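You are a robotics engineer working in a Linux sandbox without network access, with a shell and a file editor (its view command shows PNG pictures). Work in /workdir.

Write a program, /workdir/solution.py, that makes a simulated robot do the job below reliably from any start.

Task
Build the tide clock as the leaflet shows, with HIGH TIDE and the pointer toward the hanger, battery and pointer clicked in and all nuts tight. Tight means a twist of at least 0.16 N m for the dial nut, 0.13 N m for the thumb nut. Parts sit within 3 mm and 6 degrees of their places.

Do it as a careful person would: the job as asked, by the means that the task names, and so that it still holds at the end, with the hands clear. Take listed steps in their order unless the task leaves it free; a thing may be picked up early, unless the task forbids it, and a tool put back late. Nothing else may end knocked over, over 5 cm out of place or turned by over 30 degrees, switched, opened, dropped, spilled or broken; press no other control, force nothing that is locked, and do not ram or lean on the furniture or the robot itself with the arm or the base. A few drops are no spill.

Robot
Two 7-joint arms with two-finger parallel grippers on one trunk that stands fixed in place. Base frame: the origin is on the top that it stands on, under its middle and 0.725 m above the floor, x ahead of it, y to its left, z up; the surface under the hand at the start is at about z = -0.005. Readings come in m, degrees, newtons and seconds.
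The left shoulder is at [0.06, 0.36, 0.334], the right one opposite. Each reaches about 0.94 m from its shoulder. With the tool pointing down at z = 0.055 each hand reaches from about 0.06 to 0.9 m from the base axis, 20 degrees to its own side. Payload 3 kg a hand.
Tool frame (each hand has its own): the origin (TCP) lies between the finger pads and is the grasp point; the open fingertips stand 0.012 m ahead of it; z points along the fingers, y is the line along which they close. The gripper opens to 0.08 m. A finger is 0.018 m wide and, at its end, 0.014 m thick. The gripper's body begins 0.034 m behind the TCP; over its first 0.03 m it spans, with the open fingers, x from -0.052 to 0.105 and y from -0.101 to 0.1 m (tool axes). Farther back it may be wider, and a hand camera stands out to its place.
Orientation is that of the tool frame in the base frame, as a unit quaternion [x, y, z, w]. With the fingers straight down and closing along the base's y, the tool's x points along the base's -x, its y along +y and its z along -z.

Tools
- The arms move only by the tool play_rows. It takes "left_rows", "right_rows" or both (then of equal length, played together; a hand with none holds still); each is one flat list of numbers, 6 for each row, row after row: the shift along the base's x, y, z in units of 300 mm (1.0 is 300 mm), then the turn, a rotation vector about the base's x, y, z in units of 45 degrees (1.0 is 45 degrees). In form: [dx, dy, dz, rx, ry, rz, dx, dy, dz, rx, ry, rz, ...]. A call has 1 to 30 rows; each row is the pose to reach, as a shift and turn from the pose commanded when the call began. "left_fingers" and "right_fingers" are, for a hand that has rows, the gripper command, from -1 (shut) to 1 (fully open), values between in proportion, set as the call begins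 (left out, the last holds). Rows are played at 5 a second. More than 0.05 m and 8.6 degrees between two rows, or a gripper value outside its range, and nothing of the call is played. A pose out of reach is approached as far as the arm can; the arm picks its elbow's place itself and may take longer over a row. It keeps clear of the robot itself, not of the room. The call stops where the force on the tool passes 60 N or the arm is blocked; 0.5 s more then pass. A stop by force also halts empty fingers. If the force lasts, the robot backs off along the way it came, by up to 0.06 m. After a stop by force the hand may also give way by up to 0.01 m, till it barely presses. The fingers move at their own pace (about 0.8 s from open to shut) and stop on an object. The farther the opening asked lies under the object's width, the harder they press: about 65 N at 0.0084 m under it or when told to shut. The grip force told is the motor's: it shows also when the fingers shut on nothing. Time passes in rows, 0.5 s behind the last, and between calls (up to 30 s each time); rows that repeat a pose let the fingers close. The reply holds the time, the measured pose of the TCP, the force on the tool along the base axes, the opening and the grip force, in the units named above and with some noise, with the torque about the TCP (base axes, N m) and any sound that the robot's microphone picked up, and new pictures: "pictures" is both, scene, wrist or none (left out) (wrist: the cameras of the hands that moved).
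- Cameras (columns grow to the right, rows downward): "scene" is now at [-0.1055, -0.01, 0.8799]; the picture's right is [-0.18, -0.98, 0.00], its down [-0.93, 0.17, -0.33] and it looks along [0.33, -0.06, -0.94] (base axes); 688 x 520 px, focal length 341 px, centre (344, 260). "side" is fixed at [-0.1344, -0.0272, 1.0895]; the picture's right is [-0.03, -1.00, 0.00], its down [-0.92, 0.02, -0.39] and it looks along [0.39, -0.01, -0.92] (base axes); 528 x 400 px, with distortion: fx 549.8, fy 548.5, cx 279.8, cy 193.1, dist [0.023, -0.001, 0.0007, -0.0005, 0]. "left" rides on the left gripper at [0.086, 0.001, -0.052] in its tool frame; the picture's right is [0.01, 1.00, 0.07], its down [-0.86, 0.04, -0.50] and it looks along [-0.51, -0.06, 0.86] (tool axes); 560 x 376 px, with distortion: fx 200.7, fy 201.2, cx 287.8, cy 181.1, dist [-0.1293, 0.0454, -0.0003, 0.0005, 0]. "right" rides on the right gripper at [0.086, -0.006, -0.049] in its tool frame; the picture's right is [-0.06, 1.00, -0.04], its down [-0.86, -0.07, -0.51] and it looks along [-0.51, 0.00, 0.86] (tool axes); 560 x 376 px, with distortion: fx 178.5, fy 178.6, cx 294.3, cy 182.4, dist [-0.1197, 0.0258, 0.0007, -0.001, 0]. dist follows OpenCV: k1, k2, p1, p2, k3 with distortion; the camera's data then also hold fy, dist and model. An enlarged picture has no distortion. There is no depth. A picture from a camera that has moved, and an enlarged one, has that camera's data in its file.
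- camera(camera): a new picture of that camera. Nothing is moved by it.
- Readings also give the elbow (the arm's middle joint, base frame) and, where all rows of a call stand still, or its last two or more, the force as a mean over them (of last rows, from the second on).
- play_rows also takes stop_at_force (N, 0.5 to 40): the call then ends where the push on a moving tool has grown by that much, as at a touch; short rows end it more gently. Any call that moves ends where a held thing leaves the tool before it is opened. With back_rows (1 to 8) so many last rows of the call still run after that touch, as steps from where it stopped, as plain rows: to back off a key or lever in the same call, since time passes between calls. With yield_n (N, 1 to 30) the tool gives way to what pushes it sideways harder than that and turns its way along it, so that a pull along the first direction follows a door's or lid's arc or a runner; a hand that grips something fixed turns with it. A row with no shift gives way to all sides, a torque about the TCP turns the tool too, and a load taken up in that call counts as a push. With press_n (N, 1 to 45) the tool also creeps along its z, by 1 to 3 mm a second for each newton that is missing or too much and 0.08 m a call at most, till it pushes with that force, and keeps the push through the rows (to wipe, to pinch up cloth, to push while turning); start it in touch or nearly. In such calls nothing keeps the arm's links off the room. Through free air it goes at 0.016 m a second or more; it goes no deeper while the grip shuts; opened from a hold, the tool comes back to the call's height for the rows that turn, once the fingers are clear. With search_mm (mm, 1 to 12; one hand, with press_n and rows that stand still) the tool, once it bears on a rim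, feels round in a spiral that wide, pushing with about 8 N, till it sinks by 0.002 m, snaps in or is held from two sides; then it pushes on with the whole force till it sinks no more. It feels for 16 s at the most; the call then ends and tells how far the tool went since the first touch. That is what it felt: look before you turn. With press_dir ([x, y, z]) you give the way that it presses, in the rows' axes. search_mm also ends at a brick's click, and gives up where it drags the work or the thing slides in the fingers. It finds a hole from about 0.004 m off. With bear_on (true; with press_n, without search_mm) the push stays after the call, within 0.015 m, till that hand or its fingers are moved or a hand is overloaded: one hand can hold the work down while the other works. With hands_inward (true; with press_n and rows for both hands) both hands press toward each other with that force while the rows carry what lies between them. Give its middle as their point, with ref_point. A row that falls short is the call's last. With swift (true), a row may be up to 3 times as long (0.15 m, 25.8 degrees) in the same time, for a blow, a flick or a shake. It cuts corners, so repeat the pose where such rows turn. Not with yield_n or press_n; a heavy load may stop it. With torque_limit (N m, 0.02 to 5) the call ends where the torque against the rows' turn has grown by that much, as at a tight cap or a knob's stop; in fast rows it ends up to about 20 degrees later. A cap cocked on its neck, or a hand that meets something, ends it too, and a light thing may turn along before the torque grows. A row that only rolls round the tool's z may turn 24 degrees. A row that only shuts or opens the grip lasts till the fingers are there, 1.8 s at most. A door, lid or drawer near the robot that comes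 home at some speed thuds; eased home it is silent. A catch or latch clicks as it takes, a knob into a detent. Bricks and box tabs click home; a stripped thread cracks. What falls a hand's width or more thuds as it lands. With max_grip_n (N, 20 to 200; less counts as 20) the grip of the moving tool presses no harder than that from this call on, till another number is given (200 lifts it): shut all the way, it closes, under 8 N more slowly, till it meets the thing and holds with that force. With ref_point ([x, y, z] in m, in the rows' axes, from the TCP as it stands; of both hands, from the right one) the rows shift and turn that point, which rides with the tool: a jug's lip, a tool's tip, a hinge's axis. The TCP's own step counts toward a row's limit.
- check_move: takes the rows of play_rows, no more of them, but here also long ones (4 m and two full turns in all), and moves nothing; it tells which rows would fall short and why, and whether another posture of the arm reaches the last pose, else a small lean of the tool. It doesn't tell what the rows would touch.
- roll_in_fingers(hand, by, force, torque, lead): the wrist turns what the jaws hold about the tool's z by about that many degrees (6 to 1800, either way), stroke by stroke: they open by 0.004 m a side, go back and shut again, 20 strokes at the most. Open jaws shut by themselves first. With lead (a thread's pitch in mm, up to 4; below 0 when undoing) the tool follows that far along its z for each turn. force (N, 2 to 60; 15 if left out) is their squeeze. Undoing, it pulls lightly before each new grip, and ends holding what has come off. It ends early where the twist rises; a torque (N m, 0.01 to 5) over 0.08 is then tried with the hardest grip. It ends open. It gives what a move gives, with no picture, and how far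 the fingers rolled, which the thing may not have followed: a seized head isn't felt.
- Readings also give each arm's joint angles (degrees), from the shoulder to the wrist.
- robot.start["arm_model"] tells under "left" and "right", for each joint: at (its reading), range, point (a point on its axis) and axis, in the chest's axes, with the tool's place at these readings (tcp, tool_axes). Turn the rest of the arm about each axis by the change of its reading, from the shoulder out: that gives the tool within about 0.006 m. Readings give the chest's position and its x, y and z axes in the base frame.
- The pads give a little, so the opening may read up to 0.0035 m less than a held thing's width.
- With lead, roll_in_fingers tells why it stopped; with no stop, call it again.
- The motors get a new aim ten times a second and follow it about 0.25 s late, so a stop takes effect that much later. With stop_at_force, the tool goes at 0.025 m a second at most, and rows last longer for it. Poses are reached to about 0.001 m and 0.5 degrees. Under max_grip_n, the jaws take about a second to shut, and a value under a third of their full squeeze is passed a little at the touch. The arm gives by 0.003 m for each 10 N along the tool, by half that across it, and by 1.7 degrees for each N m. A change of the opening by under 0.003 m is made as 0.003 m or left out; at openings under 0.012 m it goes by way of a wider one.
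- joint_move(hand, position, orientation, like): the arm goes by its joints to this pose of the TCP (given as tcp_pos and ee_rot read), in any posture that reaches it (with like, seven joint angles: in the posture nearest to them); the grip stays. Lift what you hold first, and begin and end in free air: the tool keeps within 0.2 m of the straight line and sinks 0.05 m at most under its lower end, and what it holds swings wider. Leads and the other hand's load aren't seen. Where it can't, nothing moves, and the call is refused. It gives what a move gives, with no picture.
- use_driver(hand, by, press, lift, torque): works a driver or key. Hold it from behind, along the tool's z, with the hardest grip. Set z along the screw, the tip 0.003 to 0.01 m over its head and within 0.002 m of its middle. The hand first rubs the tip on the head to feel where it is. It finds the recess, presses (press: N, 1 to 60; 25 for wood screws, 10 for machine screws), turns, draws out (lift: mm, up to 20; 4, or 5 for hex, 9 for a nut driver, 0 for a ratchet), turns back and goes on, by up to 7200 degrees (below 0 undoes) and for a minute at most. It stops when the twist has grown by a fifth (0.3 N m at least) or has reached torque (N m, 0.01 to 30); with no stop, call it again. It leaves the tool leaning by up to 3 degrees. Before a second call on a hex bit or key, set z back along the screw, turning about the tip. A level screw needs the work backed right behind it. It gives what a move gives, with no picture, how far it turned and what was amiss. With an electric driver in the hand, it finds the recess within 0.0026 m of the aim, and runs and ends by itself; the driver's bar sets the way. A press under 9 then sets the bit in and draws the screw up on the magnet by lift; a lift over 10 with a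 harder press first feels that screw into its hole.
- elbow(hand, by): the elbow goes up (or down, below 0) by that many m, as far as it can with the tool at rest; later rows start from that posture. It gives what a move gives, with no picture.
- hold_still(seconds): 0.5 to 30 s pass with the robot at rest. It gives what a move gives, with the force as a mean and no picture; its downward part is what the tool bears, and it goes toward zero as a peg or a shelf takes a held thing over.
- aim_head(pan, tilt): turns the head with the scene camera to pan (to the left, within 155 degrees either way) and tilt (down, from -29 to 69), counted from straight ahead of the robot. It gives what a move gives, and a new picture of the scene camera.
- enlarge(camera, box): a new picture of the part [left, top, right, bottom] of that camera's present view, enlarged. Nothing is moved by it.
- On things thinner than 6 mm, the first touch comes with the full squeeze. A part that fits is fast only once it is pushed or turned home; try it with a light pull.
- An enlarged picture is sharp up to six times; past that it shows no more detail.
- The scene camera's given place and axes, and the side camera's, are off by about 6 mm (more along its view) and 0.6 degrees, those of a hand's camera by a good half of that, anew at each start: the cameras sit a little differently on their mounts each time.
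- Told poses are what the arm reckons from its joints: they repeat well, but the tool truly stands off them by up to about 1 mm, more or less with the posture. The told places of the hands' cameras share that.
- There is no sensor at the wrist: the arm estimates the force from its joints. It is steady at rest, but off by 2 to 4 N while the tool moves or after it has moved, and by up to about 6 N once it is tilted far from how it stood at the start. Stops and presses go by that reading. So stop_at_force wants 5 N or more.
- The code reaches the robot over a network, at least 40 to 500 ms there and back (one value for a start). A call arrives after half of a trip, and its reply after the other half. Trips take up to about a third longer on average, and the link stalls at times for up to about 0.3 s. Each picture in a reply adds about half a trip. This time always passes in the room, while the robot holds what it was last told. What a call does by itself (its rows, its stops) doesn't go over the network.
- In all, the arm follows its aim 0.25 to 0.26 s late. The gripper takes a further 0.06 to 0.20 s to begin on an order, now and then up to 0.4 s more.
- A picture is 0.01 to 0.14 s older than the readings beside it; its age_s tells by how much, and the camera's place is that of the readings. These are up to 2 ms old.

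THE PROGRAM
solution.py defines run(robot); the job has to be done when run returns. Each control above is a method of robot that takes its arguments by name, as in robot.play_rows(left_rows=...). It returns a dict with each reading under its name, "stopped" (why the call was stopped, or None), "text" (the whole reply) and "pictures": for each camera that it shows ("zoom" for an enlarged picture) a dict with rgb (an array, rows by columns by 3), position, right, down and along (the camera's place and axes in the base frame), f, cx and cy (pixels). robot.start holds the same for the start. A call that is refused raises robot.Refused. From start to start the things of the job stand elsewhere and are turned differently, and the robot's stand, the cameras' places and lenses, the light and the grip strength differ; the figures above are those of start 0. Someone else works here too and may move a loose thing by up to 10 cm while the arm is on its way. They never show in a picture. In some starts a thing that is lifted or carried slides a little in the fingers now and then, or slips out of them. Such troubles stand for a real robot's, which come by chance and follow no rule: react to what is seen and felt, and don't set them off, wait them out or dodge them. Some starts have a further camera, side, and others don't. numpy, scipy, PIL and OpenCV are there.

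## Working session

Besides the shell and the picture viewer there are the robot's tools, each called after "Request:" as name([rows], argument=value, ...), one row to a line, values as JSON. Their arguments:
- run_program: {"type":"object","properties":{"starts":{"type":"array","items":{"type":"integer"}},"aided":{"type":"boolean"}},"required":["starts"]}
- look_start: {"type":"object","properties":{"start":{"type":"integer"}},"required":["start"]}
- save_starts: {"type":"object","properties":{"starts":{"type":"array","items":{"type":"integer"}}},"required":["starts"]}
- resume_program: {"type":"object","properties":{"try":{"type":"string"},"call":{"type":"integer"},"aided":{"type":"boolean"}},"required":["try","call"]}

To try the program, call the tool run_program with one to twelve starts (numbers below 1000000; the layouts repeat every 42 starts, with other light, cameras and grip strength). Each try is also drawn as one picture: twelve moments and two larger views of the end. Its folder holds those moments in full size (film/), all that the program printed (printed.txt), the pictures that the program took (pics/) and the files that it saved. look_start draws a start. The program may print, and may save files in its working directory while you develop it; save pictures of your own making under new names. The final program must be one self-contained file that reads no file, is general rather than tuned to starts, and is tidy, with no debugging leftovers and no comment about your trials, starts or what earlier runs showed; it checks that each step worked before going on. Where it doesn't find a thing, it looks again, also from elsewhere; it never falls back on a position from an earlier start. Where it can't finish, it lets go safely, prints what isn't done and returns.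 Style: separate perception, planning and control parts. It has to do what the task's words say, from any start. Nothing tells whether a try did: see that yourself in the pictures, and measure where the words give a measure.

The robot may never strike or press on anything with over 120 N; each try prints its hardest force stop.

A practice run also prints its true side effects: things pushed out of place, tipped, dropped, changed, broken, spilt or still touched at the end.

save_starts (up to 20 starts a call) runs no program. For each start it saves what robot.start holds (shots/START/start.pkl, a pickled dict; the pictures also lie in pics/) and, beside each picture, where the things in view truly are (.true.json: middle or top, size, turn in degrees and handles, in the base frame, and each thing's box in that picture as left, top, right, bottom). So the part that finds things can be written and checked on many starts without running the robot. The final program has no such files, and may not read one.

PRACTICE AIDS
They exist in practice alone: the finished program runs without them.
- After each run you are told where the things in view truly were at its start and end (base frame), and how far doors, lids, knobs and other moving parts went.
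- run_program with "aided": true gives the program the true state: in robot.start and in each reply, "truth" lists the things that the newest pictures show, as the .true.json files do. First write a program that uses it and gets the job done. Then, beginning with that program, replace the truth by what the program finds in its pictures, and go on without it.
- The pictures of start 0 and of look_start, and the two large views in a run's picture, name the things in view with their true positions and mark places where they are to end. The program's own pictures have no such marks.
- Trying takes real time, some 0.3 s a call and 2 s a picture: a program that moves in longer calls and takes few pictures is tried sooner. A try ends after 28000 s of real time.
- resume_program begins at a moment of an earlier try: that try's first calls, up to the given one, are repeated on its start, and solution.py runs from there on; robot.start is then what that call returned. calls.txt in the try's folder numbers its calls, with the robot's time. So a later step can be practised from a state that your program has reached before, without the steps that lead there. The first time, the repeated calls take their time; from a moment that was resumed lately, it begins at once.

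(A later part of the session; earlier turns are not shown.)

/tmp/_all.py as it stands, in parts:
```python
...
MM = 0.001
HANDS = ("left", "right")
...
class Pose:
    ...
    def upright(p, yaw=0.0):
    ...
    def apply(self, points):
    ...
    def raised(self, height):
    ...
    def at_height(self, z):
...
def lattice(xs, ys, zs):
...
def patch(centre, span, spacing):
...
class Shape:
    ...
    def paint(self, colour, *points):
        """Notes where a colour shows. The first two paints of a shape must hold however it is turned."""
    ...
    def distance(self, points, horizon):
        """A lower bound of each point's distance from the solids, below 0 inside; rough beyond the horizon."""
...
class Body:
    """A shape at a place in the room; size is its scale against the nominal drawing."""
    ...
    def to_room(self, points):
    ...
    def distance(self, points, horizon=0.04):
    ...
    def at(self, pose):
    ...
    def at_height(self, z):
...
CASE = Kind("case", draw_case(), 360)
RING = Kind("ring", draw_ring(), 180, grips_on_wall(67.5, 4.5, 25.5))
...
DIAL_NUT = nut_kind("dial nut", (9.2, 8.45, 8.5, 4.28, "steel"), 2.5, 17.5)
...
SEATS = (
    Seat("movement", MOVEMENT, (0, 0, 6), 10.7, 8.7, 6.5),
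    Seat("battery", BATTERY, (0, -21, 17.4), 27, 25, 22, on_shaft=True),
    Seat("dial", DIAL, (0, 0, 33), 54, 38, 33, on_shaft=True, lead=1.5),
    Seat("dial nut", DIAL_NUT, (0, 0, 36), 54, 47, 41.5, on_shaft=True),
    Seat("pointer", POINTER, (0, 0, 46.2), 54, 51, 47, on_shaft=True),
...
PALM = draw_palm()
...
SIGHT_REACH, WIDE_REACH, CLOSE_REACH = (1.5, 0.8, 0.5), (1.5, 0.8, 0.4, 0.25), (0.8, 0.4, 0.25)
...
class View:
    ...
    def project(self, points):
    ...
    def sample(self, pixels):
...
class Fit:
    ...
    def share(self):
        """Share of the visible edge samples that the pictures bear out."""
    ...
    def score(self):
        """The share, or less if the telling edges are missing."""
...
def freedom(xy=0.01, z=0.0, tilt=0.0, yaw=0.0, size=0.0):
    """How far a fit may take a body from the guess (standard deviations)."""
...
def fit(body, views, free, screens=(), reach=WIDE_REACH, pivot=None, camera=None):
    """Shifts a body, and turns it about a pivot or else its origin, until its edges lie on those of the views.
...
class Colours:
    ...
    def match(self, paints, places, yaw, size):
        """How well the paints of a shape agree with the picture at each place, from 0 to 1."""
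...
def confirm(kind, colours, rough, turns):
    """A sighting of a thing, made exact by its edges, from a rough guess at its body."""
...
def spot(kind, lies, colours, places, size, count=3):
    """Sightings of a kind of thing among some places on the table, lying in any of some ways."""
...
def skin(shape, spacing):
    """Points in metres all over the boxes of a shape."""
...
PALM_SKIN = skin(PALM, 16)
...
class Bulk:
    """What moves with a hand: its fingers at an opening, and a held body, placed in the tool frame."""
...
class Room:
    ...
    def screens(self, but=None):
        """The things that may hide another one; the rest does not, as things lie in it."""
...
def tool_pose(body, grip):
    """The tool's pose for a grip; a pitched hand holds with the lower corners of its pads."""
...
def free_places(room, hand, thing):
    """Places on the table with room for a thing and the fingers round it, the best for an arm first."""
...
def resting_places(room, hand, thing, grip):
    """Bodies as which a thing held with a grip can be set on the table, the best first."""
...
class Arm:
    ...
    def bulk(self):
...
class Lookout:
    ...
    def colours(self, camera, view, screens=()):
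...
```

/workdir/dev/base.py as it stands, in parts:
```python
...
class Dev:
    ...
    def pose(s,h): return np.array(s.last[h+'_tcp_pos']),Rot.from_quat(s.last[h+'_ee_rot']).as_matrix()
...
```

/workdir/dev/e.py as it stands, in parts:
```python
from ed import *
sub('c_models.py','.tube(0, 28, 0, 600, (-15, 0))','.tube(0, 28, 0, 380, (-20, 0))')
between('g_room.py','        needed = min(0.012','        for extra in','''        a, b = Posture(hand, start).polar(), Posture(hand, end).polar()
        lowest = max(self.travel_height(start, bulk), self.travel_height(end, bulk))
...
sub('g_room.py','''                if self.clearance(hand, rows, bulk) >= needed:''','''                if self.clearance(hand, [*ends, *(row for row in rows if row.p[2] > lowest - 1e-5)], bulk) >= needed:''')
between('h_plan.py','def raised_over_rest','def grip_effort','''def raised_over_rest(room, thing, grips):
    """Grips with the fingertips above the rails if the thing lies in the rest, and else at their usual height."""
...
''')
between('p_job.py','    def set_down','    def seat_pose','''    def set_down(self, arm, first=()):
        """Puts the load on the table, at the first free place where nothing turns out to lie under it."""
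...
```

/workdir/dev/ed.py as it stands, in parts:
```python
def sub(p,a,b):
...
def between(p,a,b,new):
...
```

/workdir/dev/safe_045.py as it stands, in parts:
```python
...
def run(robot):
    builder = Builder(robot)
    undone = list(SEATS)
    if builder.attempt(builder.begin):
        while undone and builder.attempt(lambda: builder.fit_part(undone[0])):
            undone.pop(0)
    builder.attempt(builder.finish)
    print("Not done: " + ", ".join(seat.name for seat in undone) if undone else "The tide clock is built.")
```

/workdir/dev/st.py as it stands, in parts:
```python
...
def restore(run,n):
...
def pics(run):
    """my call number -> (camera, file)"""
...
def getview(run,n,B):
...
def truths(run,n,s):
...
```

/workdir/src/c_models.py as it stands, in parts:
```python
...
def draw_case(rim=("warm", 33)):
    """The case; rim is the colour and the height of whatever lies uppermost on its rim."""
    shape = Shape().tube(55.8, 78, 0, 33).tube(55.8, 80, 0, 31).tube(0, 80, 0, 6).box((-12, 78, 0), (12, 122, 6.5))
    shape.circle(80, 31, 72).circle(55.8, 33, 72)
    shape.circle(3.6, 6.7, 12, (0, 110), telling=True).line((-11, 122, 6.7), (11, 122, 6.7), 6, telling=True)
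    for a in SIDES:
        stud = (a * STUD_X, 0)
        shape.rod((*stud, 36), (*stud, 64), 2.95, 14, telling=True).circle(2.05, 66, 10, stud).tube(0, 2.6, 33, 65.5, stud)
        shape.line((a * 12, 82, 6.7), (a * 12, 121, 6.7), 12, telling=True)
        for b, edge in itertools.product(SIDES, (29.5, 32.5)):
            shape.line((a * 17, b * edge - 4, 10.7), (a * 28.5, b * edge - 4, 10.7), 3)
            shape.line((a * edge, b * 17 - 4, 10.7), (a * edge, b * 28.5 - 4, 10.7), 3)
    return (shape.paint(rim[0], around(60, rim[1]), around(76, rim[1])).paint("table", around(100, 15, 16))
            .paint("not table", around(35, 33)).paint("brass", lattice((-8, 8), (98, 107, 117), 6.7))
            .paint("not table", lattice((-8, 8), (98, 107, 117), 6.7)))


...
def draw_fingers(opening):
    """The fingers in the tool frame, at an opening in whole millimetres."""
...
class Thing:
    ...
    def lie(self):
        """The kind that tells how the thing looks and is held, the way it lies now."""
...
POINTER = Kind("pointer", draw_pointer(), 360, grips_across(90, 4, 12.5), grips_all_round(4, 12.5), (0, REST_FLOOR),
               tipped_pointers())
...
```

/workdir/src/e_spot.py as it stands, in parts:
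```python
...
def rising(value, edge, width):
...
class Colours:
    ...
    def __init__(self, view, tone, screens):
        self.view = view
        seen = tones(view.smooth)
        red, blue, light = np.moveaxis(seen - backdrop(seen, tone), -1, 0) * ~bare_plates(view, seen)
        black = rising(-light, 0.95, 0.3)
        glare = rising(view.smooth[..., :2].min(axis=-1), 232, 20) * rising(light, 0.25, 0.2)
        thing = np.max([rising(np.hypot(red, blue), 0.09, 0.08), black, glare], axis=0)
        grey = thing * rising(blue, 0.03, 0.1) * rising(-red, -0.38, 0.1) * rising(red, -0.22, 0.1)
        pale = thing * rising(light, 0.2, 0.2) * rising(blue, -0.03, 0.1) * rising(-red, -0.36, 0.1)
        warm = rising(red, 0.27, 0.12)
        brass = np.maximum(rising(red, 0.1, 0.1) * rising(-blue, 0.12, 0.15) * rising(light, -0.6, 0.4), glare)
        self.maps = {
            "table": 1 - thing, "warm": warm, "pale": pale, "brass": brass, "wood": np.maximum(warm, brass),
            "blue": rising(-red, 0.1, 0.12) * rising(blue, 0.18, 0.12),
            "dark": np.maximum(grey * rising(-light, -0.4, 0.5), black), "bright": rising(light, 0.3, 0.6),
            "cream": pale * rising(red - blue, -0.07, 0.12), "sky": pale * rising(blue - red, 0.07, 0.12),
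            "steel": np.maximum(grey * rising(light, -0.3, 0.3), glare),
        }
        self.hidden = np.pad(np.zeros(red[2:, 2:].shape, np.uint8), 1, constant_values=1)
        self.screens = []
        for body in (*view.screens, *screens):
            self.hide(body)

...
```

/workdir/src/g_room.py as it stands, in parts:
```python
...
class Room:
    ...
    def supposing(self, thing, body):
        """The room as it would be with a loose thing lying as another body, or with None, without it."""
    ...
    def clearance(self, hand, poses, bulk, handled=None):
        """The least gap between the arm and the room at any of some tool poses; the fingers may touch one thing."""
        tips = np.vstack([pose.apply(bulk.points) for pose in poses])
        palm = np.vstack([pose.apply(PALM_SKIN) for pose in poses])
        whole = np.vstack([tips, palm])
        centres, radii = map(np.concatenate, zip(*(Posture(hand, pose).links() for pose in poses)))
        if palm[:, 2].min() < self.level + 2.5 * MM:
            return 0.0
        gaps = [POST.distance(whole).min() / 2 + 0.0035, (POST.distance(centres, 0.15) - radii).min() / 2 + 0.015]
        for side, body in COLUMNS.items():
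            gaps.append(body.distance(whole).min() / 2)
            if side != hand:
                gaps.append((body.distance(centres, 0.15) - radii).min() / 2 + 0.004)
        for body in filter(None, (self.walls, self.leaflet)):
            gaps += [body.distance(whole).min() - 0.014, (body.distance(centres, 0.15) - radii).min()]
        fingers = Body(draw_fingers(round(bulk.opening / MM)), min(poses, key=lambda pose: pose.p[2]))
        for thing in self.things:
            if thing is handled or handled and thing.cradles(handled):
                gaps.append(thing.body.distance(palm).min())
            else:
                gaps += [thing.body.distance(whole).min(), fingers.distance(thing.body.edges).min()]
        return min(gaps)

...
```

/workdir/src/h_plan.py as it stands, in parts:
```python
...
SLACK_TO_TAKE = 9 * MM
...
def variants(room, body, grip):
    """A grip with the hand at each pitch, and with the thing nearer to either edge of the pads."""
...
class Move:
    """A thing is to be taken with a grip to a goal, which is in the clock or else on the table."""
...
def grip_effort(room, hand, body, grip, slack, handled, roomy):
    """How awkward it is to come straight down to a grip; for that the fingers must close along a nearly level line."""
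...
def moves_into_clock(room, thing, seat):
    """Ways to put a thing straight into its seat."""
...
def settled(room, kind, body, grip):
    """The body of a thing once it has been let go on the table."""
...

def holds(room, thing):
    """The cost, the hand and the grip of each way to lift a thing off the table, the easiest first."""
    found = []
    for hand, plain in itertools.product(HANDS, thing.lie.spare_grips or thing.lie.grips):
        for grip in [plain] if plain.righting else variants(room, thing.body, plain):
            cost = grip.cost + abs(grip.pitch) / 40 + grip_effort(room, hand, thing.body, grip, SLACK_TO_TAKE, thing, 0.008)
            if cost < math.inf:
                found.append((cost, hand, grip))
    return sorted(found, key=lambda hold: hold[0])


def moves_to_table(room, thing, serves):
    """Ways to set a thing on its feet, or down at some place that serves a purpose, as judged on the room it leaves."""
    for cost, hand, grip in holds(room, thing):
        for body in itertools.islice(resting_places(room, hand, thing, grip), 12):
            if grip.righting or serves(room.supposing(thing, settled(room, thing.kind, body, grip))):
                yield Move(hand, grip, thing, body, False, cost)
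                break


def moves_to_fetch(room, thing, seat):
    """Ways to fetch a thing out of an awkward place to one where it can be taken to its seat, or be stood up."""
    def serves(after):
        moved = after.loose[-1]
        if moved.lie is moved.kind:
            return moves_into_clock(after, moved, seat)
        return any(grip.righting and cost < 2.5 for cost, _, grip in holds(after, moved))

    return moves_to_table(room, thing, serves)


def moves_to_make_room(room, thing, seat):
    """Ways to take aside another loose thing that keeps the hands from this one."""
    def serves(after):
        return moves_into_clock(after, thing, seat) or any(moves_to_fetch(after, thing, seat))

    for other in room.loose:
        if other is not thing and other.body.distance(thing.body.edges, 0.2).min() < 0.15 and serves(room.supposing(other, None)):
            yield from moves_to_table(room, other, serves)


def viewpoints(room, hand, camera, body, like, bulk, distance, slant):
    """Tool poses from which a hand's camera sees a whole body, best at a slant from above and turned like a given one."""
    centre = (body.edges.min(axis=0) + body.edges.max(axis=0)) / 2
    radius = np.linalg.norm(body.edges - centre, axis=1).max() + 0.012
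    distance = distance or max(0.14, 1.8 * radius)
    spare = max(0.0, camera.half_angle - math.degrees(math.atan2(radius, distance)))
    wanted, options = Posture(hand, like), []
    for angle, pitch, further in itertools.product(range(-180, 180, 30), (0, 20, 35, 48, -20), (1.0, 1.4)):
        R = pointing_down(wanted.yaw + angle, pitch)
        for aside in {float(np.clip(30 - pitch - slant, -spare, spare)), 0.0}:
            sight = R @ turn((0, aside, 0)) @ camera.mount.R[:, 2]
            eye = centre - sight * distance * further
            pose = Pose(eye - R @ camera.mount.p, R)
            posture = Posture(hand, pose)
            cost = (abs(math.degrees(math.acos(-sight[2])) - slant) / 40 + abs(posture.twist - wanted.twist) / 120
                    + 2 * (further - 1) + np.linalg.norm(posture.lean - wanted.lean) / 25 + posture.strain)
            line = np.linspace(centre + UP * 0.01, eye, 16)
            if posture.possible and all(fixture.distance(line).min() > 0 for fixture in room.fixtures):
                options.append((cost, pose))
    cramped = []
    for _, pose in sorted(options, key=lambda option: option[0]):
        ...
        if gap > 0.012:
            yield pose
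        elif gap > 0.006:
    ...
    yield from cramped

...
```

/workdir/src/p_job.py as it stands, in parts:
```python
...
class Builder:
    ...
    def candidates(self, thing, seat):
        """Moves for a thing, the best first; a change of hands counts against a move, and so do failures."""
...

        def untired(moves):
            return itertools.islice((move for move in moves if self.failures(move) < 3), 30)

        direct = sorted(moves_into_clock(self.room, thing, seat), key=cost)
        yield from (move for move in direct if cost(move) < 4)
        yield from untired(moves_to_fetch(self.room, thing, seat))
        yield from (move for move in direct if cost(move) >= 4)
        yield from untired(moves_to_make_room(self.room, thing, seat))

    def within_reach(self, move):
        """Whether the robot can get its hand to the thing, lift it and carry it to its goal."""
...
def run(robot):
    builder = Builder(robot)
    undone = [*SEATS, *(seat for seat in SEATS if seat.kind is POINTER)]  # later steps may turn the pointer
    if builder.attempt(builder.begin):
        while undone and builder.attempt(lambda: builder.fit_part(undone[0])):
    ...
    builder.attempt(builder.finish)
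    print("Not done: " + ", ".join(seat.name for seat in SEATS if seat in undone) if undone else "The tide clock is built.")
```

```bash
cd /workdir; for r in 127 128; do grep -n "inspect\|straighten\|>> fit_part" runs/055_start$r/log.txt | cut -c1-170 | tail -8; done; ./lg 055_start127 255 560 | grep -v "seen \|>> study\|triangul" | cut -c1-170 | head -90
```

```text
1351:875 1277   inspect ring [316.8 -121.9 26.6] yaw-93.0 d [0.1 0.3 0.4] sc0.72 n266 ERR[0.8 1.1 0.6] y0.0
1352:875 1277 >> fit_part first thumb nut  real1622
1790:1080 1518   inspect thumb nut [307.8 -186.6 46.9] yaw-103.0 d [0.2 0.2 0.7] sc0.60 n90 ERR[0.8 1.4 0.9]
1791:1080 1518 >> fit_part second thumb nut  real2190
2124:1244 1735   inspect thumb nut [330.4 -32.6 46.6] yaw-109.0 d [0.1 -0.2 0.4] sc0.57 n88 ERR[0.4 0.4 0.6]
2125:1244 1735 >> straighten  pointer  real2693
2136:1254 1751 >> fit_part pointer  real2706
2146:1259 1753   inspect pointer [306.7 -100.8 39.0] yaw-108.1 d [0.1 -0.1 -0.1] sc0.80 n144 ERR[0.7 0.7 -0.0] y-0.1
1159:612  748 >> fit_part second thumb nut  real1284
1517:781  946   inspect thumb nut [485.6 -73.9 43.6] yaw-141.8 d [0.1 -0.1 0.0] sc0.09 n89 ERR[45.6 -27.9 -0.4]
1518:781  946   inspect thumb nut [439.3 -46.1 43.9] yaw-96.5 d [0.1 0.1 0.3] sc0.56 n90 ERR[-0.7 -0.1 -0.1]
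1610:833 1007   inspect thumb nut [323.5 -114.2 44.2] yaw25.2 d [-0.3 0.0 0.6] sc0.60 n85 ERR[0.5 -1.2 0.2]
1730:898 1080   inspect thumb nut [332.9 -125.1 44.1] yaw-27.1 d [0.1 0.1 0.5] sc0.61 n86 ERR[-0.1 -1.1 0.1]
1731:898 1080 >> straighten  pointer  real2117
1742:908 1097 >> fit_part pointer  real2134
1752:913 1099   inspect pointer [392.2 -156.2 37.0] yaw-40.1 d [0.1 0.1 0.0] sc0.88 n140 ERR[0.1 0.3 -0.0] y0.9
256  382   find_again True dial nut [163.3 -251.0 -9.5] yaw0.0 sc0.91 ERR[0.3 -0.0 0.5]
258  382   move right table [0.  0.  2.5] 210 pitch 48 cost1.24
258  382 >> take  dial nut   real406
266  397 >> set_down    real416
268  400 PRINT Setback: the right hand did not get through: stopped in row 12 (right hand): the held thing left the tool; the commanded pose is now the measured one
268  400 >> free_hands  real420
271  403 >> survey  real422
282  410 >> fit_part dial nut  real442
307  462 >> choose dial nut dial nut  real483
314  473   tell_lie dial nut*0 [357.1 -119.8 25.3] yaw26.5 tilt2.1 d [-0.7 1.1 -0.1] sc0.44 n169 ERR[114.1 97.2 38.3] truetilt90
315  473   find_again True dial nut*0 [243.2 -216.5 -9.5] yaw-1.5 sc0.71 ERR[0.2 0.5 3.5] truetilt90
322  485   tell_lie dial nut*0 [242.4 -217.7 -10.4] yaw-3.3 tilt4.2 d [-0.1 -0.1 -0.3] sc0.67 n168 ERR[-0.6 -0.7 2.6] truetilt90
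335  504   find_again True dial nut*0 [243.9 -215.6 -9.5] yaw-1.4 sc0.78 ERR[0.9 1.4 3.5] truetilt90
339  509   tell_lie dial nut*0 [243.6 -217.5 -10.5] yaw175.9 tilt4.4 d [-0.2 -0.0 -0.3] sc0.64 n170 ERR[0.6 -0.5 2.5] truetilt90
341  509   move left table [3.4 0.  1.5] 180 pitch -10 cost1.17
341  509 >> take  dial nut   real532
349  525 >> set_down    real543
369  566 >> choose dial nut dial nut  real596
378  579   find_again True dial nut*0 [244.0 -216.3 -9.5] yaw-3.7 sc0.80 ERR[1.0 1.7 3.5] truetilt90
382  583   tell_lie dial nut*0 [242.3 -216.5 -10.9] yaw-3.5 tilt4.1 d [-1.6 0.8 -0.9] sc0.59 n170 ERR[-0.7 1.5 2.1] truetilt90
384  583   move left table [-3.4  0.   1.5] 0 pitch -10 cost1.10
384  583 >> take  dial nut   real616
394  606 >> set_down    real632
416  648 >> choose dial nut dial nut  real688
424  660   find_again True dial nut*0 [244.4 -217.6 -9.5] yaw-3.4 sc0.81 ERR[1.4 1.4 3.5] truetilt90
428  664   tell_lie dial nut*0 [242.8 -218.2 -10.0] yaw-2.7 tilt4.6 d [-1.6 0.3 -0.5] sc0.60 n170 ERR[-0.2 0.8 3.0] truetilt90
430  664   move left table [-3.4  0.   1.5] 0 pitch -10 cost1.13
430  664 >> take  dial nut   real710
440  687 >> set_down    real727
461  728 >> choose dial nut dial nut  real783
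467  732   find_again True dial nut*0 [244.1 -219.3 -9.5] yaw-3.3 sc0.82 ERR[1.1 1.7 3.5] truetilt90
471  736   tell_lie dial nut*0 [243.9 -220.5 -11.1] yaw-3.4 tilt1.3 d [-0.2 -0.2 -0.4] sc0.65 n169 ERR[0.9 0.5 1.9] truetilt90
473  736   move left table [3.4 0.  1.5] 180 pitch -10 cost1.17
473  736 >> take  dial nut   real797
481  754 >> set_down    real809
501  794 PRINT Setback: the dial nut cannot be taken so that it fits
501  794 >> free_hands  real868
503  796 >> survey  real869
515  805 >> fit_part dial nut  real892
540  858 >> choose dial nut dial nut  real940
547  868   tell_lie dial nut*0 [368.4 -89.9 26.6] yaw143.9 tilt3.7 d [0.9 1.5 -0.1] sc0.43 n71 ERR[122.4 131.1 39.6] truetilt90
548  868   find_again True dial nut*0 [245.2 -220.1 -9.5] yaw-3.4 sc0.91 ERR[-0.8 0.9 3.5] truetilt90
555  878   tell_lie dial nut*0 [245.4 -221.1 -13.2] yaw-2.6 tilt4.6 d [-0.2 -0.1 -0.8] sc0.64 n168 ERR[-0.6 -0.1 -0.2] truetilt90
```

```bash
cd /workdir; ./lg 055_start128 700 900 | grep -v "seen \|triangul\|gauge_nut " | awk '/watch_turning case/{last=$0;next} /= watch_turning/{print last " => " $NF; next} {print}' | cut -c1-170 | tail -75
```

```text
702  875   watch_turning case [375.7 -128.1 -7.6] yaw135.7 tilt0.2 d [0.3 0.0 0.5] sc0.69 n526 ERR[1.3 0.5 0.4] y0.7 => -0.25
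704  876   watch_turning case [375.7 -127.7 -7.9] yaw135.6 tilt0.4 d [0.0 0.1 0.1] sc0.64 n494 ERR[1.2 0.8 0.1] y0.6 => 0.04
706  878   watch_turning case [375.7 -128.1 -7.6] yaw135.5 tilt0.4 d [0.2 -0.3 0.4] sc0.65 n409 ERR[1.2 0.4 0.4] y0.5 => 0.16
708  879   watch_turning case [376.1 -128.2 -7.6] yaw135.0 tilt0.3 d [0.7 0.0 0.5] sc0.66 n396 ERR[0.7 0.3 0.4] y-0.0 => 0.48
710  881   watch_turning case [376.0 -128.4 -7.9] yaw135.2 tilt0.6 d [0.1 0.0 0.2] sc0.71 n424 ERR[0.5 0.2 0.1] y0.2 => -0.33
712  883   watch_turning case [376.0 -128.5 -7.8] yaw135.6 tilt0.5 d [0.5 0.1 0.2] sc0.68 n473 ERR[0.6 0.1 0.2] y0.6 => -0.27
714  884   watch_turning case [376.2 -128.5 -7.8] yaw135.6 tilt0.3 d [0.7 0.0 0.2] sc0.69 n467 ERR[0.7 0.1 0.2] y0.6 => 0.01
716  886   watch_turning case [376.1 -128.4 -8.1] yaw135.5 tilt0.2 d [0.3 0.1 -0.1] sc0.67 n500 ERR[0.6 0.2 -0.1] y0.5 => 0.07
718  887   watch_turning case [376.0 -128.7 -7.9] yaw135.5 tilt0.3 d [0.1 -0.5 0.1] sc0.67 n501 ERR[0.6 -0.2 0.1] y0.5 => 0.04
720  889   watch_turning case [376.3 -128.8 -7.9] yaw135.3 tilt0.4 d [0.6 -0.1 0.1] sc0.67 n485 ERR[0.9 -0.2 0.1] y0.3 => 0.13
722  890   watch_turning case [376.4 -128.8 -7.9] yaw135.3 tilt0.4 d [0.3 -0.3 0.1] sc0.65 n462 ERR[0.9 -0.3 0.1] y0.3 => -0.02
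724  892   watch_turning case [375.9 -128.7 -8.1] yaw135.4 tilt0.3 d [-0.2 -0.2 -0.1] sc0.64 n432 ERR[1.2 0.1 -0.1] y1.4 => -0.02
726  893   watch_turning case [375.6 -128.7 -7.9] yaw135.1 tilt0.2 d [-0.4 -0.2 0.1] sc0.66 n308 ERR[0.9 0.1 0.1] y1.1 => 0.21
728  895   watch_turning case [375.7 -128.8 -8.0] yaw134.6 tilt0.2 d [0.2 -0.3 0.0] sc0.75 n242 ERR[1.0 0.0 -0.0] y0.6 => 0.55
730  896   watch_turning case [375.9 -129.0 -7.7] yaw135.1 tilt0.4 d [0.2 -0.5 0.3] sc0.70 n370 ERR[1.2 -0.2 0.3] y1.1 => -0.51
732  898   watch_turning case [375.0 -128.7 -8.1] yaw135.2 tilt0.4 d [-0.7 -0.3 -0.0] sc0.67 n422 ERR[0.5 -1.2 -0.1] y0.2 => -0.13
734  899   watch_turning case [375.2 -128.4 -8.0] yaw134.9 tilt0.2 d [-0.0 0.2 0.1] sc0.70 n319 ERR[0.8 -0.8 0.0] y-0.1 => 0.30
741  908   watch_turning case [375.6 -128.0 -8.1] yaw134.9 tilt0.4 d [0.3 0.2 -0.1] sc0.65 n402 ERR[0.9 0.8 -0.1] y0.9 => 0.04
743  909   watch_turning case [375.8 -128.1 -7.9] yaw134.5 tilt0.2 d [0.4 0.1 0.1] sc0.68 n393 ERR[1.1 0.7 0.1] y0.5 => 0.38
745  911   watch_turning case [376.3 -128.6 -8.2] yaw134.5 tilt0.6 d [0.7 -0.3 -0.1] sc0.69 n416 ERR[0.4 0.5 -0.2] y1.5 => 0.05
747  912   watch_turning case [377.0 -127.5 -8.1] yaw132.9 tilt0.4 d [0.3 0.5 -0.0] sc0.70 n455 ERR[0.8 0.8 -0.1] y0.9 => 1.56
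749  914   watch_turning case [390.8 -117.4 -8.2] yaw118.8 tilt0.4 d [-0.1 0.1 -0.1] sc0.66 n456 ERR[0.8 -0.0 -0.2] y0.8 => 14.15
749  914   = run_stroke True gap -0.15
749  914 >> tighten second thumb nut real1713
755  921   watch_turning case [399.2 -114.6 -7.8] yaw110.2 tilt0.2 d [0.2 -1.1 0.3] sc0.66 n540 ERR[-0.1 -0.2 0.2] y1.2 => 9.00
759  925   watch_turning case [408.4 -112.2 -8.0] yaw101.7 tilt0.2 d [0.0 -0.2 0.0] sc0.67 n536 ERR[0.4 -0.1 0.0] y0.7 => 8.07
762  928   watch_turning case [419.6 -111.3 -8.1] yaw92.4 tilt0.1 d [0.9 -0.3 -0.0] sc0.67 n534 ERR[0.2 -0.0 -0.1] y0.4 => 9.40
767  933   watch_turning case [431.2 -112.7 -7.8] yaw83.1 tilt0.4 d [-0.1 -0.8 0.3] sc0.67 n531 ERR[-0.1 -0.2 0.2] y0.1 => 9.16
767  933   = tighten True
771  938 >> study  case   real1784
774  940   find_again True case [431.3 -113.3 -8.0] yaw-141.8 sc0.47 ERR[0.0 -0.8 -0.0] y135.2
775  940   track_clock case [431.3 -113.4 -7.9] yaw-143.5 d [0.0 -0.1 0.1] sc0.30 n646 ERR[0.0 -1.0 0.1] y133.5
776  940 >> study  case   real1792
779  946   find_again True case [431.5 -113.6 -8.0] yaw-96.6 sc0.48 ERR[0.2 -1.1 -0.0] y-179.6
780  946   track_clock case [431.6 -113.9 -7.9] yaw-96.5 d [0.1 -0.3 0.1] sc0.30 n673 ERR[0.3 -1.4 0.1] y-179.5
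780  946   track_clock case [431.3 -113.9 -8.0] yaw-96.6 d [-0.3 -0.0 0.0] sc0.34 n46 ERR[-0.0 -1.4 0.0] y-179.6
781  946   inspect thumb nut [485.6 -73.9 43.6] yaw-141.8 d [0.1 -0.1 0.0] sc0.09 n89 ERR[45.6 -27.9 -0.4]
781  946   inspect thumb nut [439.3 -46.1 43.9] yaw-96.5 d [0.1 0.1 0.3] sc0.56 n90 ERR[-0.7 -0.1 -0.1]
781  946 >> run second thumb nut real1799
784  956 >> run_down second thumb nut real1803
791  962   watch_turning case [415.0 -110.6 -9.0] yaw-112.1 tilt0.5 d [0.7 -1.0 -1.0] sc0.55 n443 ERR[1.0 -0.9 -1.0] y179.9 => 15.61
791  962   = run_stroke True gap 0.07
791  962 >> tighten second thumb nut real1815
798  969   watch_turning case [404.2 -106.5 -8.7] yaw-121.8 tilt0.6 d [-0.5 -1.0 -0.7] sc0.51 n440 ERR[1.1 -1.3 -0.7] y-178.8 => 10.40
806  978   watch_turning case [395.5 -101.5 -8.7] yaw-130.8 tilt0.6 d [-0.7 -1.3 -0.7] sc0.48 n444 ERR[0.6 -1.6 -0.7] y-177.8 => 9.91
815  989   watch_turning case [388.0 -94.7 -8.4] yaw-141.2 tilt0.7 d [-0.8 -0.5 -0.4] sc0.49 n438 ERR[0.0 -1.1 -0.4] y-177.2 => 9.24
824 1000   watch_turning case [383.3 -86.7 -8.0] yaw-153.5 tilt0.7 d [-0.2 -0.6 -0.0] sc0.21 n452 ERR[-0.3 -1.2 -0.0] y-178.5 => 13.08
824 1000   = tighten True
828 1005 >> study  case   real1930
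831 1007   find_again True case [384.3 -85.6 -8.0] yaw25.3 sc0.74 ERR[-0.4 -1.1 -0.0] y0.3
832 1007   track_clock case [384.4 -85.9 -7.8] yaw25.3 d [0.1 -0.3 0.2] sc0.65 n677 ERR[-0.3 -1.4 0.2] y0.3
832 1007   track_clock case [384.1 -85.7 -7.9] yaw25.2 d [-0.3 0.2 0.1] sc0.77 n59 ERR[-0.5 -1.1 0.1] y0.2
833 1007   inspect thumb nut [323.5 -114.2 44.2] yaw25.2 d [-0.3 0.0 0.6] sc0.60 n85 ERR[0.5 -1.2 0.2]
833 1007 >> run second thumb nut real1935
836 1015 >> run_down second thumb nut real1939
843 1021   watch_turning case [385.9 -89.5 -7.8] yaw22.0 tilt0.4 d [-0.1 0.5 0.3] sc0.68 n396 ERR[-0.5 -0.4 0.2] y1.0 => 3.12
845 1023   watch_turning case [390.7 -106.0 -7.8] yaw7.9 tilt0.4 d [-0.2 0.5 0.3] sc0.66 n391 ERR[-0.8 0.3 0.2] y0.9 => 14.15
845 1023   = run_stroke True gap -0.05
845 1023 >> tighten second thumb nut real1958
850 1027   watch_turning case [392.3 -116.6 -7.6] yaw-1.2 tilt0.5 d [0.4 0.1 0.4] sc0.67 n411 ERR[-0.9 0.9 0.4] y0.8 => 9.14
858 1036   watch_turning case [391.7 -126.9 -7.8] yaw-9.2 tilt0.4 d [-0.4 0.5 0.2] sc0.66 n410 ERR[-0.8 0.2 0.2] y0.8 => 7.95
862 1040   watch_turning case [392.3 -132.2 -7.6] yaw-12.6 tilt0.3 d [1.0 -0.3 0.4] sc0.65 n420 ERR[-1.1 0.8 0.4] y0.4 => 3.38
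871 1050   watch_turning case [392.6 -140.9 -8.0] yaw-19.0 tilt0.2 d [1.8 -0.5 0.0] sc0.59 n261 ERR[-1.1 0.5 -0.0] y-1.0 => 5.87
880 1061   watch_turning case [393.3 -142.2 -8.1] yaw-18.1 tilt0.3 d [0.8 0.1 -0.1] sc0.70 n240 ERR[-1.3 0.2 -0.1] y-0.1 => -0.30
889 1072   watch_turning case [391.8 -155.2 -7.9] yaw-27.3 tilt0.3 d [-0.0 -0.0 0.1] sc0.69 n236 ERR[-0.9 0.1 0.1] y-0.3 => 9.12
889 1072   = tighten True
893 1078 >> study  case   real2110
896 1080   find_again True case [392.1 -156.1 -8.0] yaw-27.6 sc0.76 ERR[-0.3 -0.0 -0.0] y0.4
897 1080   track_clock case [392.2 -156.1 -8.0] yaw-27.5 d [0.0 0.0 0.0] sc0.69 n693 ERR[-0.2 -0.0 -0.0] y0.5
897 1080   track_clock case [392.8 -155.7 -7.8] yaw-27.1 d [0.6 0.4 0.2] sc0.85 n66 ERR[0.4 0.3 0.2] y0.9
898 1080   inspect thumb nut [332.9 -125.1 44.1] yaw-27.1 d [0.1 0.1 0.5] sc0.61 n86 ERR[-0.1 -1.1 0.1]
898 1080 >> straighten  pointer  real2117
```

```bash
cd /workdir; W=230 ./lf 055_start127 349 369
```

```text
349  525   . l 4 [236.3 -215.4 87.9] F [-3.9 -2.3 -3.3] Tz -0.07 w16.7 
349  525 >> set_down    real543
350  525   . check left ok
351  529   . l 13 [256.8 -115.0 90.6] F [-2.3 -2.1 -1.1] Tz 0.18 w16.7 
352  532   . l 12 [259.2 -15.9 90.8] F [-3.7 -3.9 -1.2] Tz 0.25 w16.7 
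353  534   . l 9 [251.9 48.2 90.3] F [-3.7 -3.5 -3.0] Tz 0.31 w16.7 
354  534   . check left ok
355  538   . l 3 [251.7 47.8 29.5] F [-3.7 -2.8 0.3] Tz 0.37 w16.7 
356  541   . l 19 [251.8 47.4 20.2] F [-4.4 -2.5 0.2] Tz 0.2 w16.7 stopped in row 9 (left hand): FORCE
357  542   . l 1 [251.6 47.7 19.7] F [-3.2 -4.1 4.7] Tz 0.33 w16.7 
358  544   . l 3 [251.4 46.8 90.4] F [-3.2 -0.9 0.1] Tz -0.01 w16.7 
359  544   . check left ok
360  547   . l 11 [259.8 -41.1 90.1] F [-4.1 0.7 -2.3] Tz -0.15 w16.7 
361  550   . l 12 [253.4 -141.0 90.0] F [-1.7 -1.0 0.2] Tz -0.01 w16.7 
362  554   . l 11 [236.6 -216.4 88.1] F [0.0 -2.0 -0.7] Tz 0.04 w16.7 
363  554   . check left ok
364  557   . l 3 [236.7 -217.0 26.9] F [-0.9 -2.4 0.3] Tz 0.04 w16.7 
365  561   . l 19 [237.2 -216.7 5.1] F [-0.1 -1.3 1.2] Tz 0.08 w16.7 stopped in row 18 (left hand): FORCE
366  562   . l 1 [237.2 -216.7 5.1] F [-0.6 0.8 5.6] Tz 0.11 w16.7 
367  563   . l 1 [237.2 -216.7 5.1] F [-0.4 -1.1 1.5] Tz 0.11 w16.7 
368  564   . l 1 [237.2 -216.7 5.0] F [-0.3 -1.2 0.7] Tz 0.11 w24.6 
369  566   . l 5 [236.7 -216.8 107.0] F [-0.4 -2.3 -1.1] Tz -0.14 w24.6 
369  566 >> choose dial nut dial nut  real596
```

```bash
cd /workdir; grep "seen ring" runs/055_start127/log.txt | head; ./lg 055_start127 282 282;  cd dev; python sh.py 055_start128:774 055_start128:779; cat sh.py
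```

```text
 15   10   seen ring [252.4 57.6 -5.0] yaw137.6 sc0.83 ERR[-9.6 -3.4 5.0] y-0.4
282  410   seen ring [262.9 60.6 -9.5] yaw137.3 sc0.81 ERR[0.9 -0.4 0.5] y-0.7
515  805   seen ring [258.8 60.5 -9.5] yaw136.0 sc0.81 ERR[0.8 -0.5 0.5] y-0.0
282  410   seen case [316.3 -117.8 -9.5] yaw-65.3 sc0.76 ERR[0.3 0.5 0.5] y-0.3
282  410   seen ring [262.9 60.6 -9.5] yaw137.3 sc0.81 ERR[0.9 -0.4 0.5] y-0.7
282  410   seen pointer [101.8 136.7 -3.2] yaw38.7 sc0.89 ERR[0.5 -1.4 6.8] y-0.3
282  410   seen thumb nut [192.5 -190.9 -9.5] yaw0.0 sc0.82 ERR[1.5 1.1 0.5]
282  410   seen thumb nut [140.6 -124.9 -9.5] yaw0.0 sc0.76 ERR[1.6 1.1 0.5]
282  410   seen dial nut [246.3 -219.9 -9.5] yaw0.0 sc0.59 ERR[3.3 -2.9 3.5] truetilt90
282  410 >> fit_part dial nut  real442
import sys; sys.path.insert(0,'/workdir/dev')
from st import *
def pic(r,n):
    f=glob.glob(f'/workdir/runs/{r}/ov_{n:03d}_*.jpg')
    return np.array(Image.open(f[0])) if f else loadpic(pics(r)[n][1])['rgb']
A=[a.split(':') for a in sys.argv[1:]]
sheet([pic(r,int(n)) for r,n in A],cols=3,cell=(480,330),labels=sys.argv[1:])
```

View /tmp/m1.png

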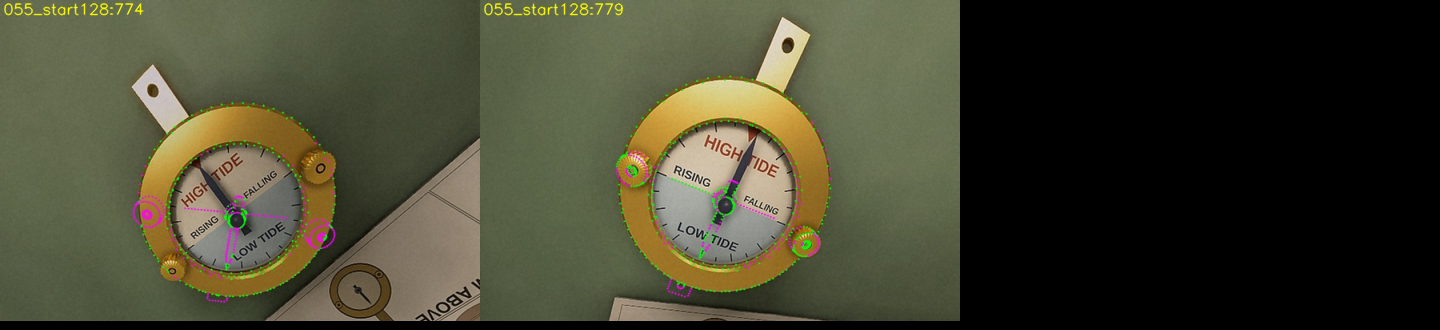

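```bash
cd /workdir/dev; cat > t53.py <<'EOF'
from st import *
run='055_start128'
B=restore(run,908)[0]; room=B.room
for n in (774,779):
    v=getview(run,n,B); arm=B.arms[pics(run)[n][0]]
    T=[t for t in truths(run,n,room.size) if t is not None]; T=[t[1] if isinstance(t,tuple) else t for t in T]
    T=[t for t in T if t.shape is CASE.shape][0]
    room.clock.body=room.clock.body.at(T.pose.at_height(room.level))
    col=B.lookout.colours(arm.camera,v,room.screens(room.clock))
    k=room.clock.kind
    def rep(b):
        f=fit(b,[v],freedom(yaw=5),col.screens,SIGHT_REACH)
        print('  yaw%.1f share %.2f score %.2f tell %d'%(f.body.pose.yaw,f.share(),f.score(),f.telling.sum()),[ (p[0],round(float(col.match([p],f.body.pose.p[None],f.body.pose.yaw,b.size)[0]),2)) for p in b.shape.paints])
    c=confirm(k,col,room.clock.body,(-3,0,3)); print(n,'prior',c.score); rep(c.body)
    print(v.sample(v.project(c.body.to_room(c.body.shape.paints[3][1]))).round(), v.smooth.max(axis=(0,1)))
    for s in spot(k,[k],col,patch(room.clock.body.pose.p,0.021,0.003),room.size,2): print(' spot',s.score); rep(s.body)
EOF
python t53.py
```

```text
774 prior 0.3569676781207865
  yaw82.9 share 0.71 score 0.71 tell 44 [('brass', 1.0), ('table', 0.63), ('not table', 1.0), ('brass', 0.02), ('not table', 1.0)]
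[[200. 193. 186.]
 [201. 192. 191.]
 [201. 193. 195.]
 [200. 191. 188.]
 [198. 189. 190.]
 [201. 192. 194.]] [216.5627 195.4138 196.2213]
 spot 0.5131792381805513
  yaw-122.2 share 0.43 score 0.43 tell 12 [('brass', 0.98), ('table', 0.62), ('not table', 1.0), ('brass', 0.68), ('not table', 0.79)]
 spot 0.4696081499211674
  yaw-141.8 share 0.42 score 0.36 tell 14 [('brass', 0.96), ('table', 0.63), ('not table', 1.0), ('brass', 0.67), ('not table', 0.67)]
779 prior 0.3830719004282494
  yaw82.9 share 0.72 score 0.72 tell 44 [('brass', 0.96), ('table', 0.69), ('not table', 1.0), ('brass', 0.03), ('not table', 0.91)]
[[220. 211. 185.]
 [220. 211. 191.]
 [221. 211. 194.]
 [221. 207. 144.]
 [220. 209. 151.]
 [219. 210. 157.]] [245.9949 229.7277 198.8526]
 spot 0.5064850250356643
  yaw-97.1 share 0.60 score 0.48 tell 28 [('brass', 0.96), ('table', 0.69), ('not table', 1.0), ('brass', 0.64), ('not table', 0.67)]
```

```bash
cd /workdir/dev; cat > t54.py <<'EOF'
from st import *
run='055_start127'
B=restore(run,282)[0]; room=B.room; seat=SEATS[3]
thing=[t for t in room.loose if t.kind is DIAL_NUT][0]
thing.body=Body(DIAL_NUT.tipped[0].shape,Pose.upright((0.2436,-0.2175,-0.0105),175.9),room.size)
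print(room.table.pose.p,room.table.pose.yaw,room.leaflet.pose.p)
print([p[:2].round(2).tolist() for p in itertools.islice(free_places(room,'left',thing),14)])
for mv in itertools.islice(B.candidates(thing,seat),3):
    pose=tool_pose(mv.goal,mv.grip)
    print(mv.hand,mv.grip,mv.goal.pose.p.round(3),pose.p.round(4),pose.R[:,2].round(2),pose.R[:,0].round(2))
    ring=[t for t in room.loose if t.kind is RING][0]
    dense=skin(PALM,2)
    for h in (0,0.005,0.01,0.015):
        print(h,ring.body.distance(pose.raised(h).apply(dense)).min().round(4),ring.body.distance(pose.raised(h).apply(PALM_SKIN)).min().round(4),ring.body.distance(pose.raised(h).apply(Bulk(0.017).points)).min().round(4))
    print([ (b.pose.p[:2].round(2).tolist()) for b in itertools.islice(resting_places(room,mv.hand,thing,mv.grip),12)])
EOF
python t54.py; cd ..; W=200 ./lf 055_start127 398 404;  W=200 ./lf 055_start127 444 450; ./lg 055_start127 556 640 | grep "move\|>> " | cut -c1-150
```

```text
[ 0.2954 -0.1192 -0.0095] 34.114471435546875 [ 0.542   0.0477 -0.0095]
[[0.39, -0.01], [0.47, -0.12], [0.16, -0.05], [0.43, 0.33], [0.25, -0.25], [0.26, 0.05], [0.19, -0.1], [0.38, 0.05], [0.43, -0.17], [0.14, -0.2], [0.23, -0.05], [0.46, -0.03], [0.39, 0.28], [0.36, 0.12]]
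left Grip(spot=(-3.45, 0, 1.5), width=17.5, yaw=0, cost=0.0, slack=6.5, pitch=-10, righting=60, aside=14.5) [ 0.261  0.048 -0.006] [0.2514 0.0477 0.0079] [ 0.77  0.04 -0.64] [0.64 0.03 0.77]
0 -0.0034 0.0008 0.003
0.005 -0.0009 0.0008 0.0067
0.01 0.0012 0.0012 0.009
0.015 0.004 0.004 0.0112
[[0.26, 0.05]]
left Grip(spot=(0, 0, 4.699999999999999), width=17.5, yaw=180, cost=0.5, slack=6.5, pitch=20, righting=-45, aside=0.0) [ 0.156 -0.047 -0.006] [ 0.1596 -0.0617  0.0057] [-0.1   0.41 -0.91] [ 0.21 -0.88 -0.42]
0 0.0279 0.0293 0.0462
0.005 0.0312 0.0343 0.0462
0.01 0.0347 0.0355 0.0462
0.015 0.0382 0.0381 0.0462
[[0.16, -0.05], [0.25, -0.25], [0.26, 0.05], [0.26, 0.05], [0.26, 0.05], [0.19, -0.1], [0.19, -0.1], [0.43, -0.17], [0.14, -0.2], [0.23, -0.05], [0.23, -0.05]]
left Grip(spot=(0, 0, 4.0), width=8.5, yaw=270, cost=2.0, slack=6.5, pitch=0, righting=0.0, aside=0.0) [ 0.156 -0.047 -0.009] [ 0.1561 -0.0469  0.0067] [ 0.  0. -1.] [-0.23  0.97  0.  ]
0 0.0303 0.0303 0.0294
0.005 0.0353 0.0353 0.0294
0.01 0.0403 0.0403 0.0296
0.015 0.0453 0.0453 0.0323
[[0.47, -0.12], [0.16, -0.05], [0.16, -0.05], [0.16, -0.05], [0.16, -0.05], [0.25, -0.25], [0.25, -0.25], [0.25, -0.25], [0.26, 0.05], [0.26, 0.05], [0.26, 0.05], [0.26, 0.05]]
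398  616   . l 7 [251.7 47.7 89.9] F [-4.3 -5.0 -3.1] Tz 0.54 w16.7 
399  616   . check left ok
400  619   . l 3 [251.6 47.1 29.5] F [-3.2 -3.0 0.1] Tz 0.38 w16.7 
401  622   . l 19 [251.1 47.5 21.1] F [-4.2 -2.7 -1.6] Tz 0.3 w16.7 stopped in row 8 (left hand): FORCE
402  623   . l 1 [251.8 47.5 20.2] F [-2.9 -1.2 4.0] Tz 0.23 w16.7 
403  624   . l 12 [251.4 47.4 20.3] F [-2.5 -3.2 1.3] Tz 0.22 w16.7 stopped in row 3 (left hand): FORCE
404  625   . l 1 [251.5 47.4 19.9] F [-0.9 -2.6 6.5] Tz 0.2 w16.7 
444  696   . l 8 [251.8 47.2 90.4] F [-2.8 -3.8 -4.1] Tz 0.29 w16.7 
445  696   . check left ok
446  700   . l 3 [251.5 47.2 29.4] F [-4.0 -2.4 0.2] Tz 0.28 w16.7 
447  702   . l 19 [250.9 46.8 20.8] F [-2.6 -3.6 1.0] Tz 0.4 w16.7 stopped in row 8 (left hand): FORCE
448  703   . l 1 [251.1 47.0 20.4] F [-2.1 -3.9 5.4] Tz 0.42 w16.7 
449  705   . l 3 [250.8 47.5 90.5] F [-1.9 -3.9 -3.7] Tz 0.22 w16.7 
450  705   . check left ok
561  887 >> study  dial nut    real972
575  904   move left table [0.  0.  4.7] 180 pitch 20 cost1.58
575  904 >> take  dial nut   real992
583  920 >> set_down    real1003
593  938 >> choose dial nut dial nut  real1028
595  938 >> study  dial nut    real1030
606  951   move left clock [0.  0.  2.5] 315 pitch 0.0 cost0.01
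606  951 >> take  dial nut   real1043
614  965 >> bring_over  dial nut  real1055
618  968   line_up movement [315.8 -117.7 -3.1] yaw-64.7 d [0.1 0.2 0.1] sc0.90 n45 ERR[-0.0 0.6 -0.1] y1.3
618  968 >> lower_into  dial nut  real1061
620  970   line_up movement [315.8 -117.7 -3.2] yaw-64.7 d [0.0 -0.1 0.0] sc0.92 n38 ERR[-0.0 0.5 -0.2] y1.3
623  977 >> run dial nut real1076
623  977 >> run_down dial nut real1076
```

```bash
cd /workdir/dev; cat > e1.py <<'EOF'
from ed import *
sub('p_job.py','''    undone = [*SEATS, *(seat for seat in SEATS if seat.kind is POINTER)]  # later steps may turn the pointer
''','''    undone = list(SEATS)
''')
sub('p_job.py','''seat.name for seat in SEATS if seat in undone)''','''seat.name for seat in undone)''')
sub('c_models.py','''.paint("brass", lattice((-8, 8), (98, 107, 117), 6.7))''','''.paint("polished", lattice((-8, 8), (98, 107, 117), 6.7))''')
sub('e_spot.py','''            "steel": np.maximum(grey * rising(light, -0.3, 0.3), glare),
''','''            "steel": np.maximum(grey * rising(light, -0.3, 0.3), glare), "polished": np.maximum(brass, rising(light, 0.5, 0.2)),
''')
sub('g_room.py','''        fingers = Body(draw_fingers(round(bulk.opening / MM)), min(poses, key=lambda pose: pose.p[2]))
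''','''        lowest = min(poses, key=lambda pose: pose.p[2])
        gripper = [Body(draw_fingers(round(bulk.opening / MM)), lowest), Body(PALM, lowest)]
''')
sub('g_room.py','''fingers.distance(thing.body.edges).min()]''','''*(part.distance(thing.body.edges).min() for part in gripper)]''')
between('h_plan.py','def holds(room, thing):','def viewpoints(','''def holds(room, thing):
    """Ways to lift a thing off the table, as moves that take it nowhere yet."""
    for hand, plain in itertools.product(HANDS, thing.lie.spare_grips or thing.lie.grips):
        for grip in [plain] if plain.righting else variants(room, thing.body, plain):
            cost = grip.cost + abs(grip.pitch) / 40 + grip_effort(room, hand, thing.body, grip, SLACK_TO_TAKE, thing, 0.008)
            if cost < math.inf:
                yield Move(hand, grip, thing, thing.body, False, cost)


def moves_to_table(room, thing, serves, rank):
    """Ways to set a thing on its feet, or down at some place that serves a purpose, as judged on the room it leaves."""
    for hold in sorted(holds(room, thing), key=rank):
        for body in itertools.islice(resting_places(room, hold.hand, thing, hold.grip), 12):
            if hold.grip.righting or serves(room.supposing(thing, settled(room, thing.kind, body, hold.grip))):
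                yield replace(hold, goal=body)
                break


def moves_to_fetch(room, thing, seat, rank):
    """Ways to fetch a thing out of an awkward place to one where it can be taken to its seat, or be stood up."""
    def serves(after):
        moved = after.loose[-1]
        if moved.lie is moved.kind:
            return moves_into_clock(after, moved, seat)
        return any(hold.grip.righting and hold.cost < 2.5 for hold in holds(after, moved))

    return moves_to_table(room, thing, serves, rank)


def moves_to_make_room(room, thing, seat, rank):
    """Ways to take aside another loose thing that keeps the hands from this one."""
    def serves(after):
        return moves_into_clock(after, thing, seat) or any(moves_to_fetch(after, thing, seat, rank))

    for other in room.loose:
        if other is not thing and other.body.distance(thing.body.edges, 0.2).min() < 0.15 and serves(room.supposing(other, None)):
            yield from moves_to_table(room, other, serves, rank)


''')
between('p_job.py','''        def untired(moves):''','''    def within_reach''','''        direct = sorted(moves_into_clock(self.room, thing, seat), key=cost)
        yield from (move for move in direct if cost(move) < 4)
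        yield from itertools.islice(moves_to_fetch(self.room, thing, seat, cost), 30)
        yield from (move for move in direct if cost(move) >= 4)
        yield from itertools.islice(moves_to_make_room(self.room, thing, seat, cost), 30)

''')
EOF
python e1.py; cd ..; python build.py dev/x_log.py; awk 'length>130' src/*.py; cd dev; python t53.py | grep -v "\[\[\|^ \["; python t54.py | grep Grip
```

```text
774 prior 0.3569676781207865
  yaw82.9 share 0.71 score 0.71 tell 44 [('brass', 1.0), ('table', 0.63), ('not table', 1.0), ('brass', 0.02), ('not table', 1.0)]
 spot 0.5131792381805513
  yaw-122.2 share 0.43 score 0.43 tell 12 [('brass', 0.98), ('table', 0.62), ('not table', 1.0), ('brass', 0.68), ('not table', 0.79)]
 spot 0.4696081499211674
  yaw-141.8 share 0.42 score 0.36 tell 14 [('brass', 0.96), ('table', 0.63), ('not table', 1.0), ('brass', 0.67), ('not table', 0.67)]
779 prior 0.3830719004282494
  yaw82.9 share 0.72 score 0.72 tell 44 [('brass', 0.96), ('table', 0.69), ('not table', 1.0), ('brass', 0.03), ('not table', 0.91)]
 spot 0.5064850250356643
  yaw-97.1 share 0.60 score 0.48 tell 28 [('brass', 0.96), ('table', 0.69), ('not table', 1.0), ('brass', 0.64), ('not table', 0.67)]
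left Grip(spot=(0, 0, 4.699999999999999), width=17.5, yaw=180, cost=0.5, slack=6.5, pitch=20, righting=-45, aside=0.0) [ 0.246 -0.252 -0.006] [ 0.2508 -0.266   0.0057] [-0.12  0.4  -0.91] [ 0.26 -0.87 -0.42]
left Grip(spot=(0, 0, 4.0), width=8.5, yaw=270, cost=2.0, slack=6.5, pitch=0, righting=0.0, aside=0.0) [ 0.156 -0.047 -0.009] [ 0.1561 -0.0469  0.0067] [ 0.  0. -1.] [-0.23  0.97  0.  ]
left Grip(spot=(0, 0, 4.0), width=8.5, yaw=270, cost=2.0, slack=6.5, pitch=20, righting=0.0, aside=0.0) [ 0.156 -0.047 -0.009] [ 0.1556 -0.0449  0.0091] [-0.08  0.33 -0.94] [-0.22  0.91  0.34]
```

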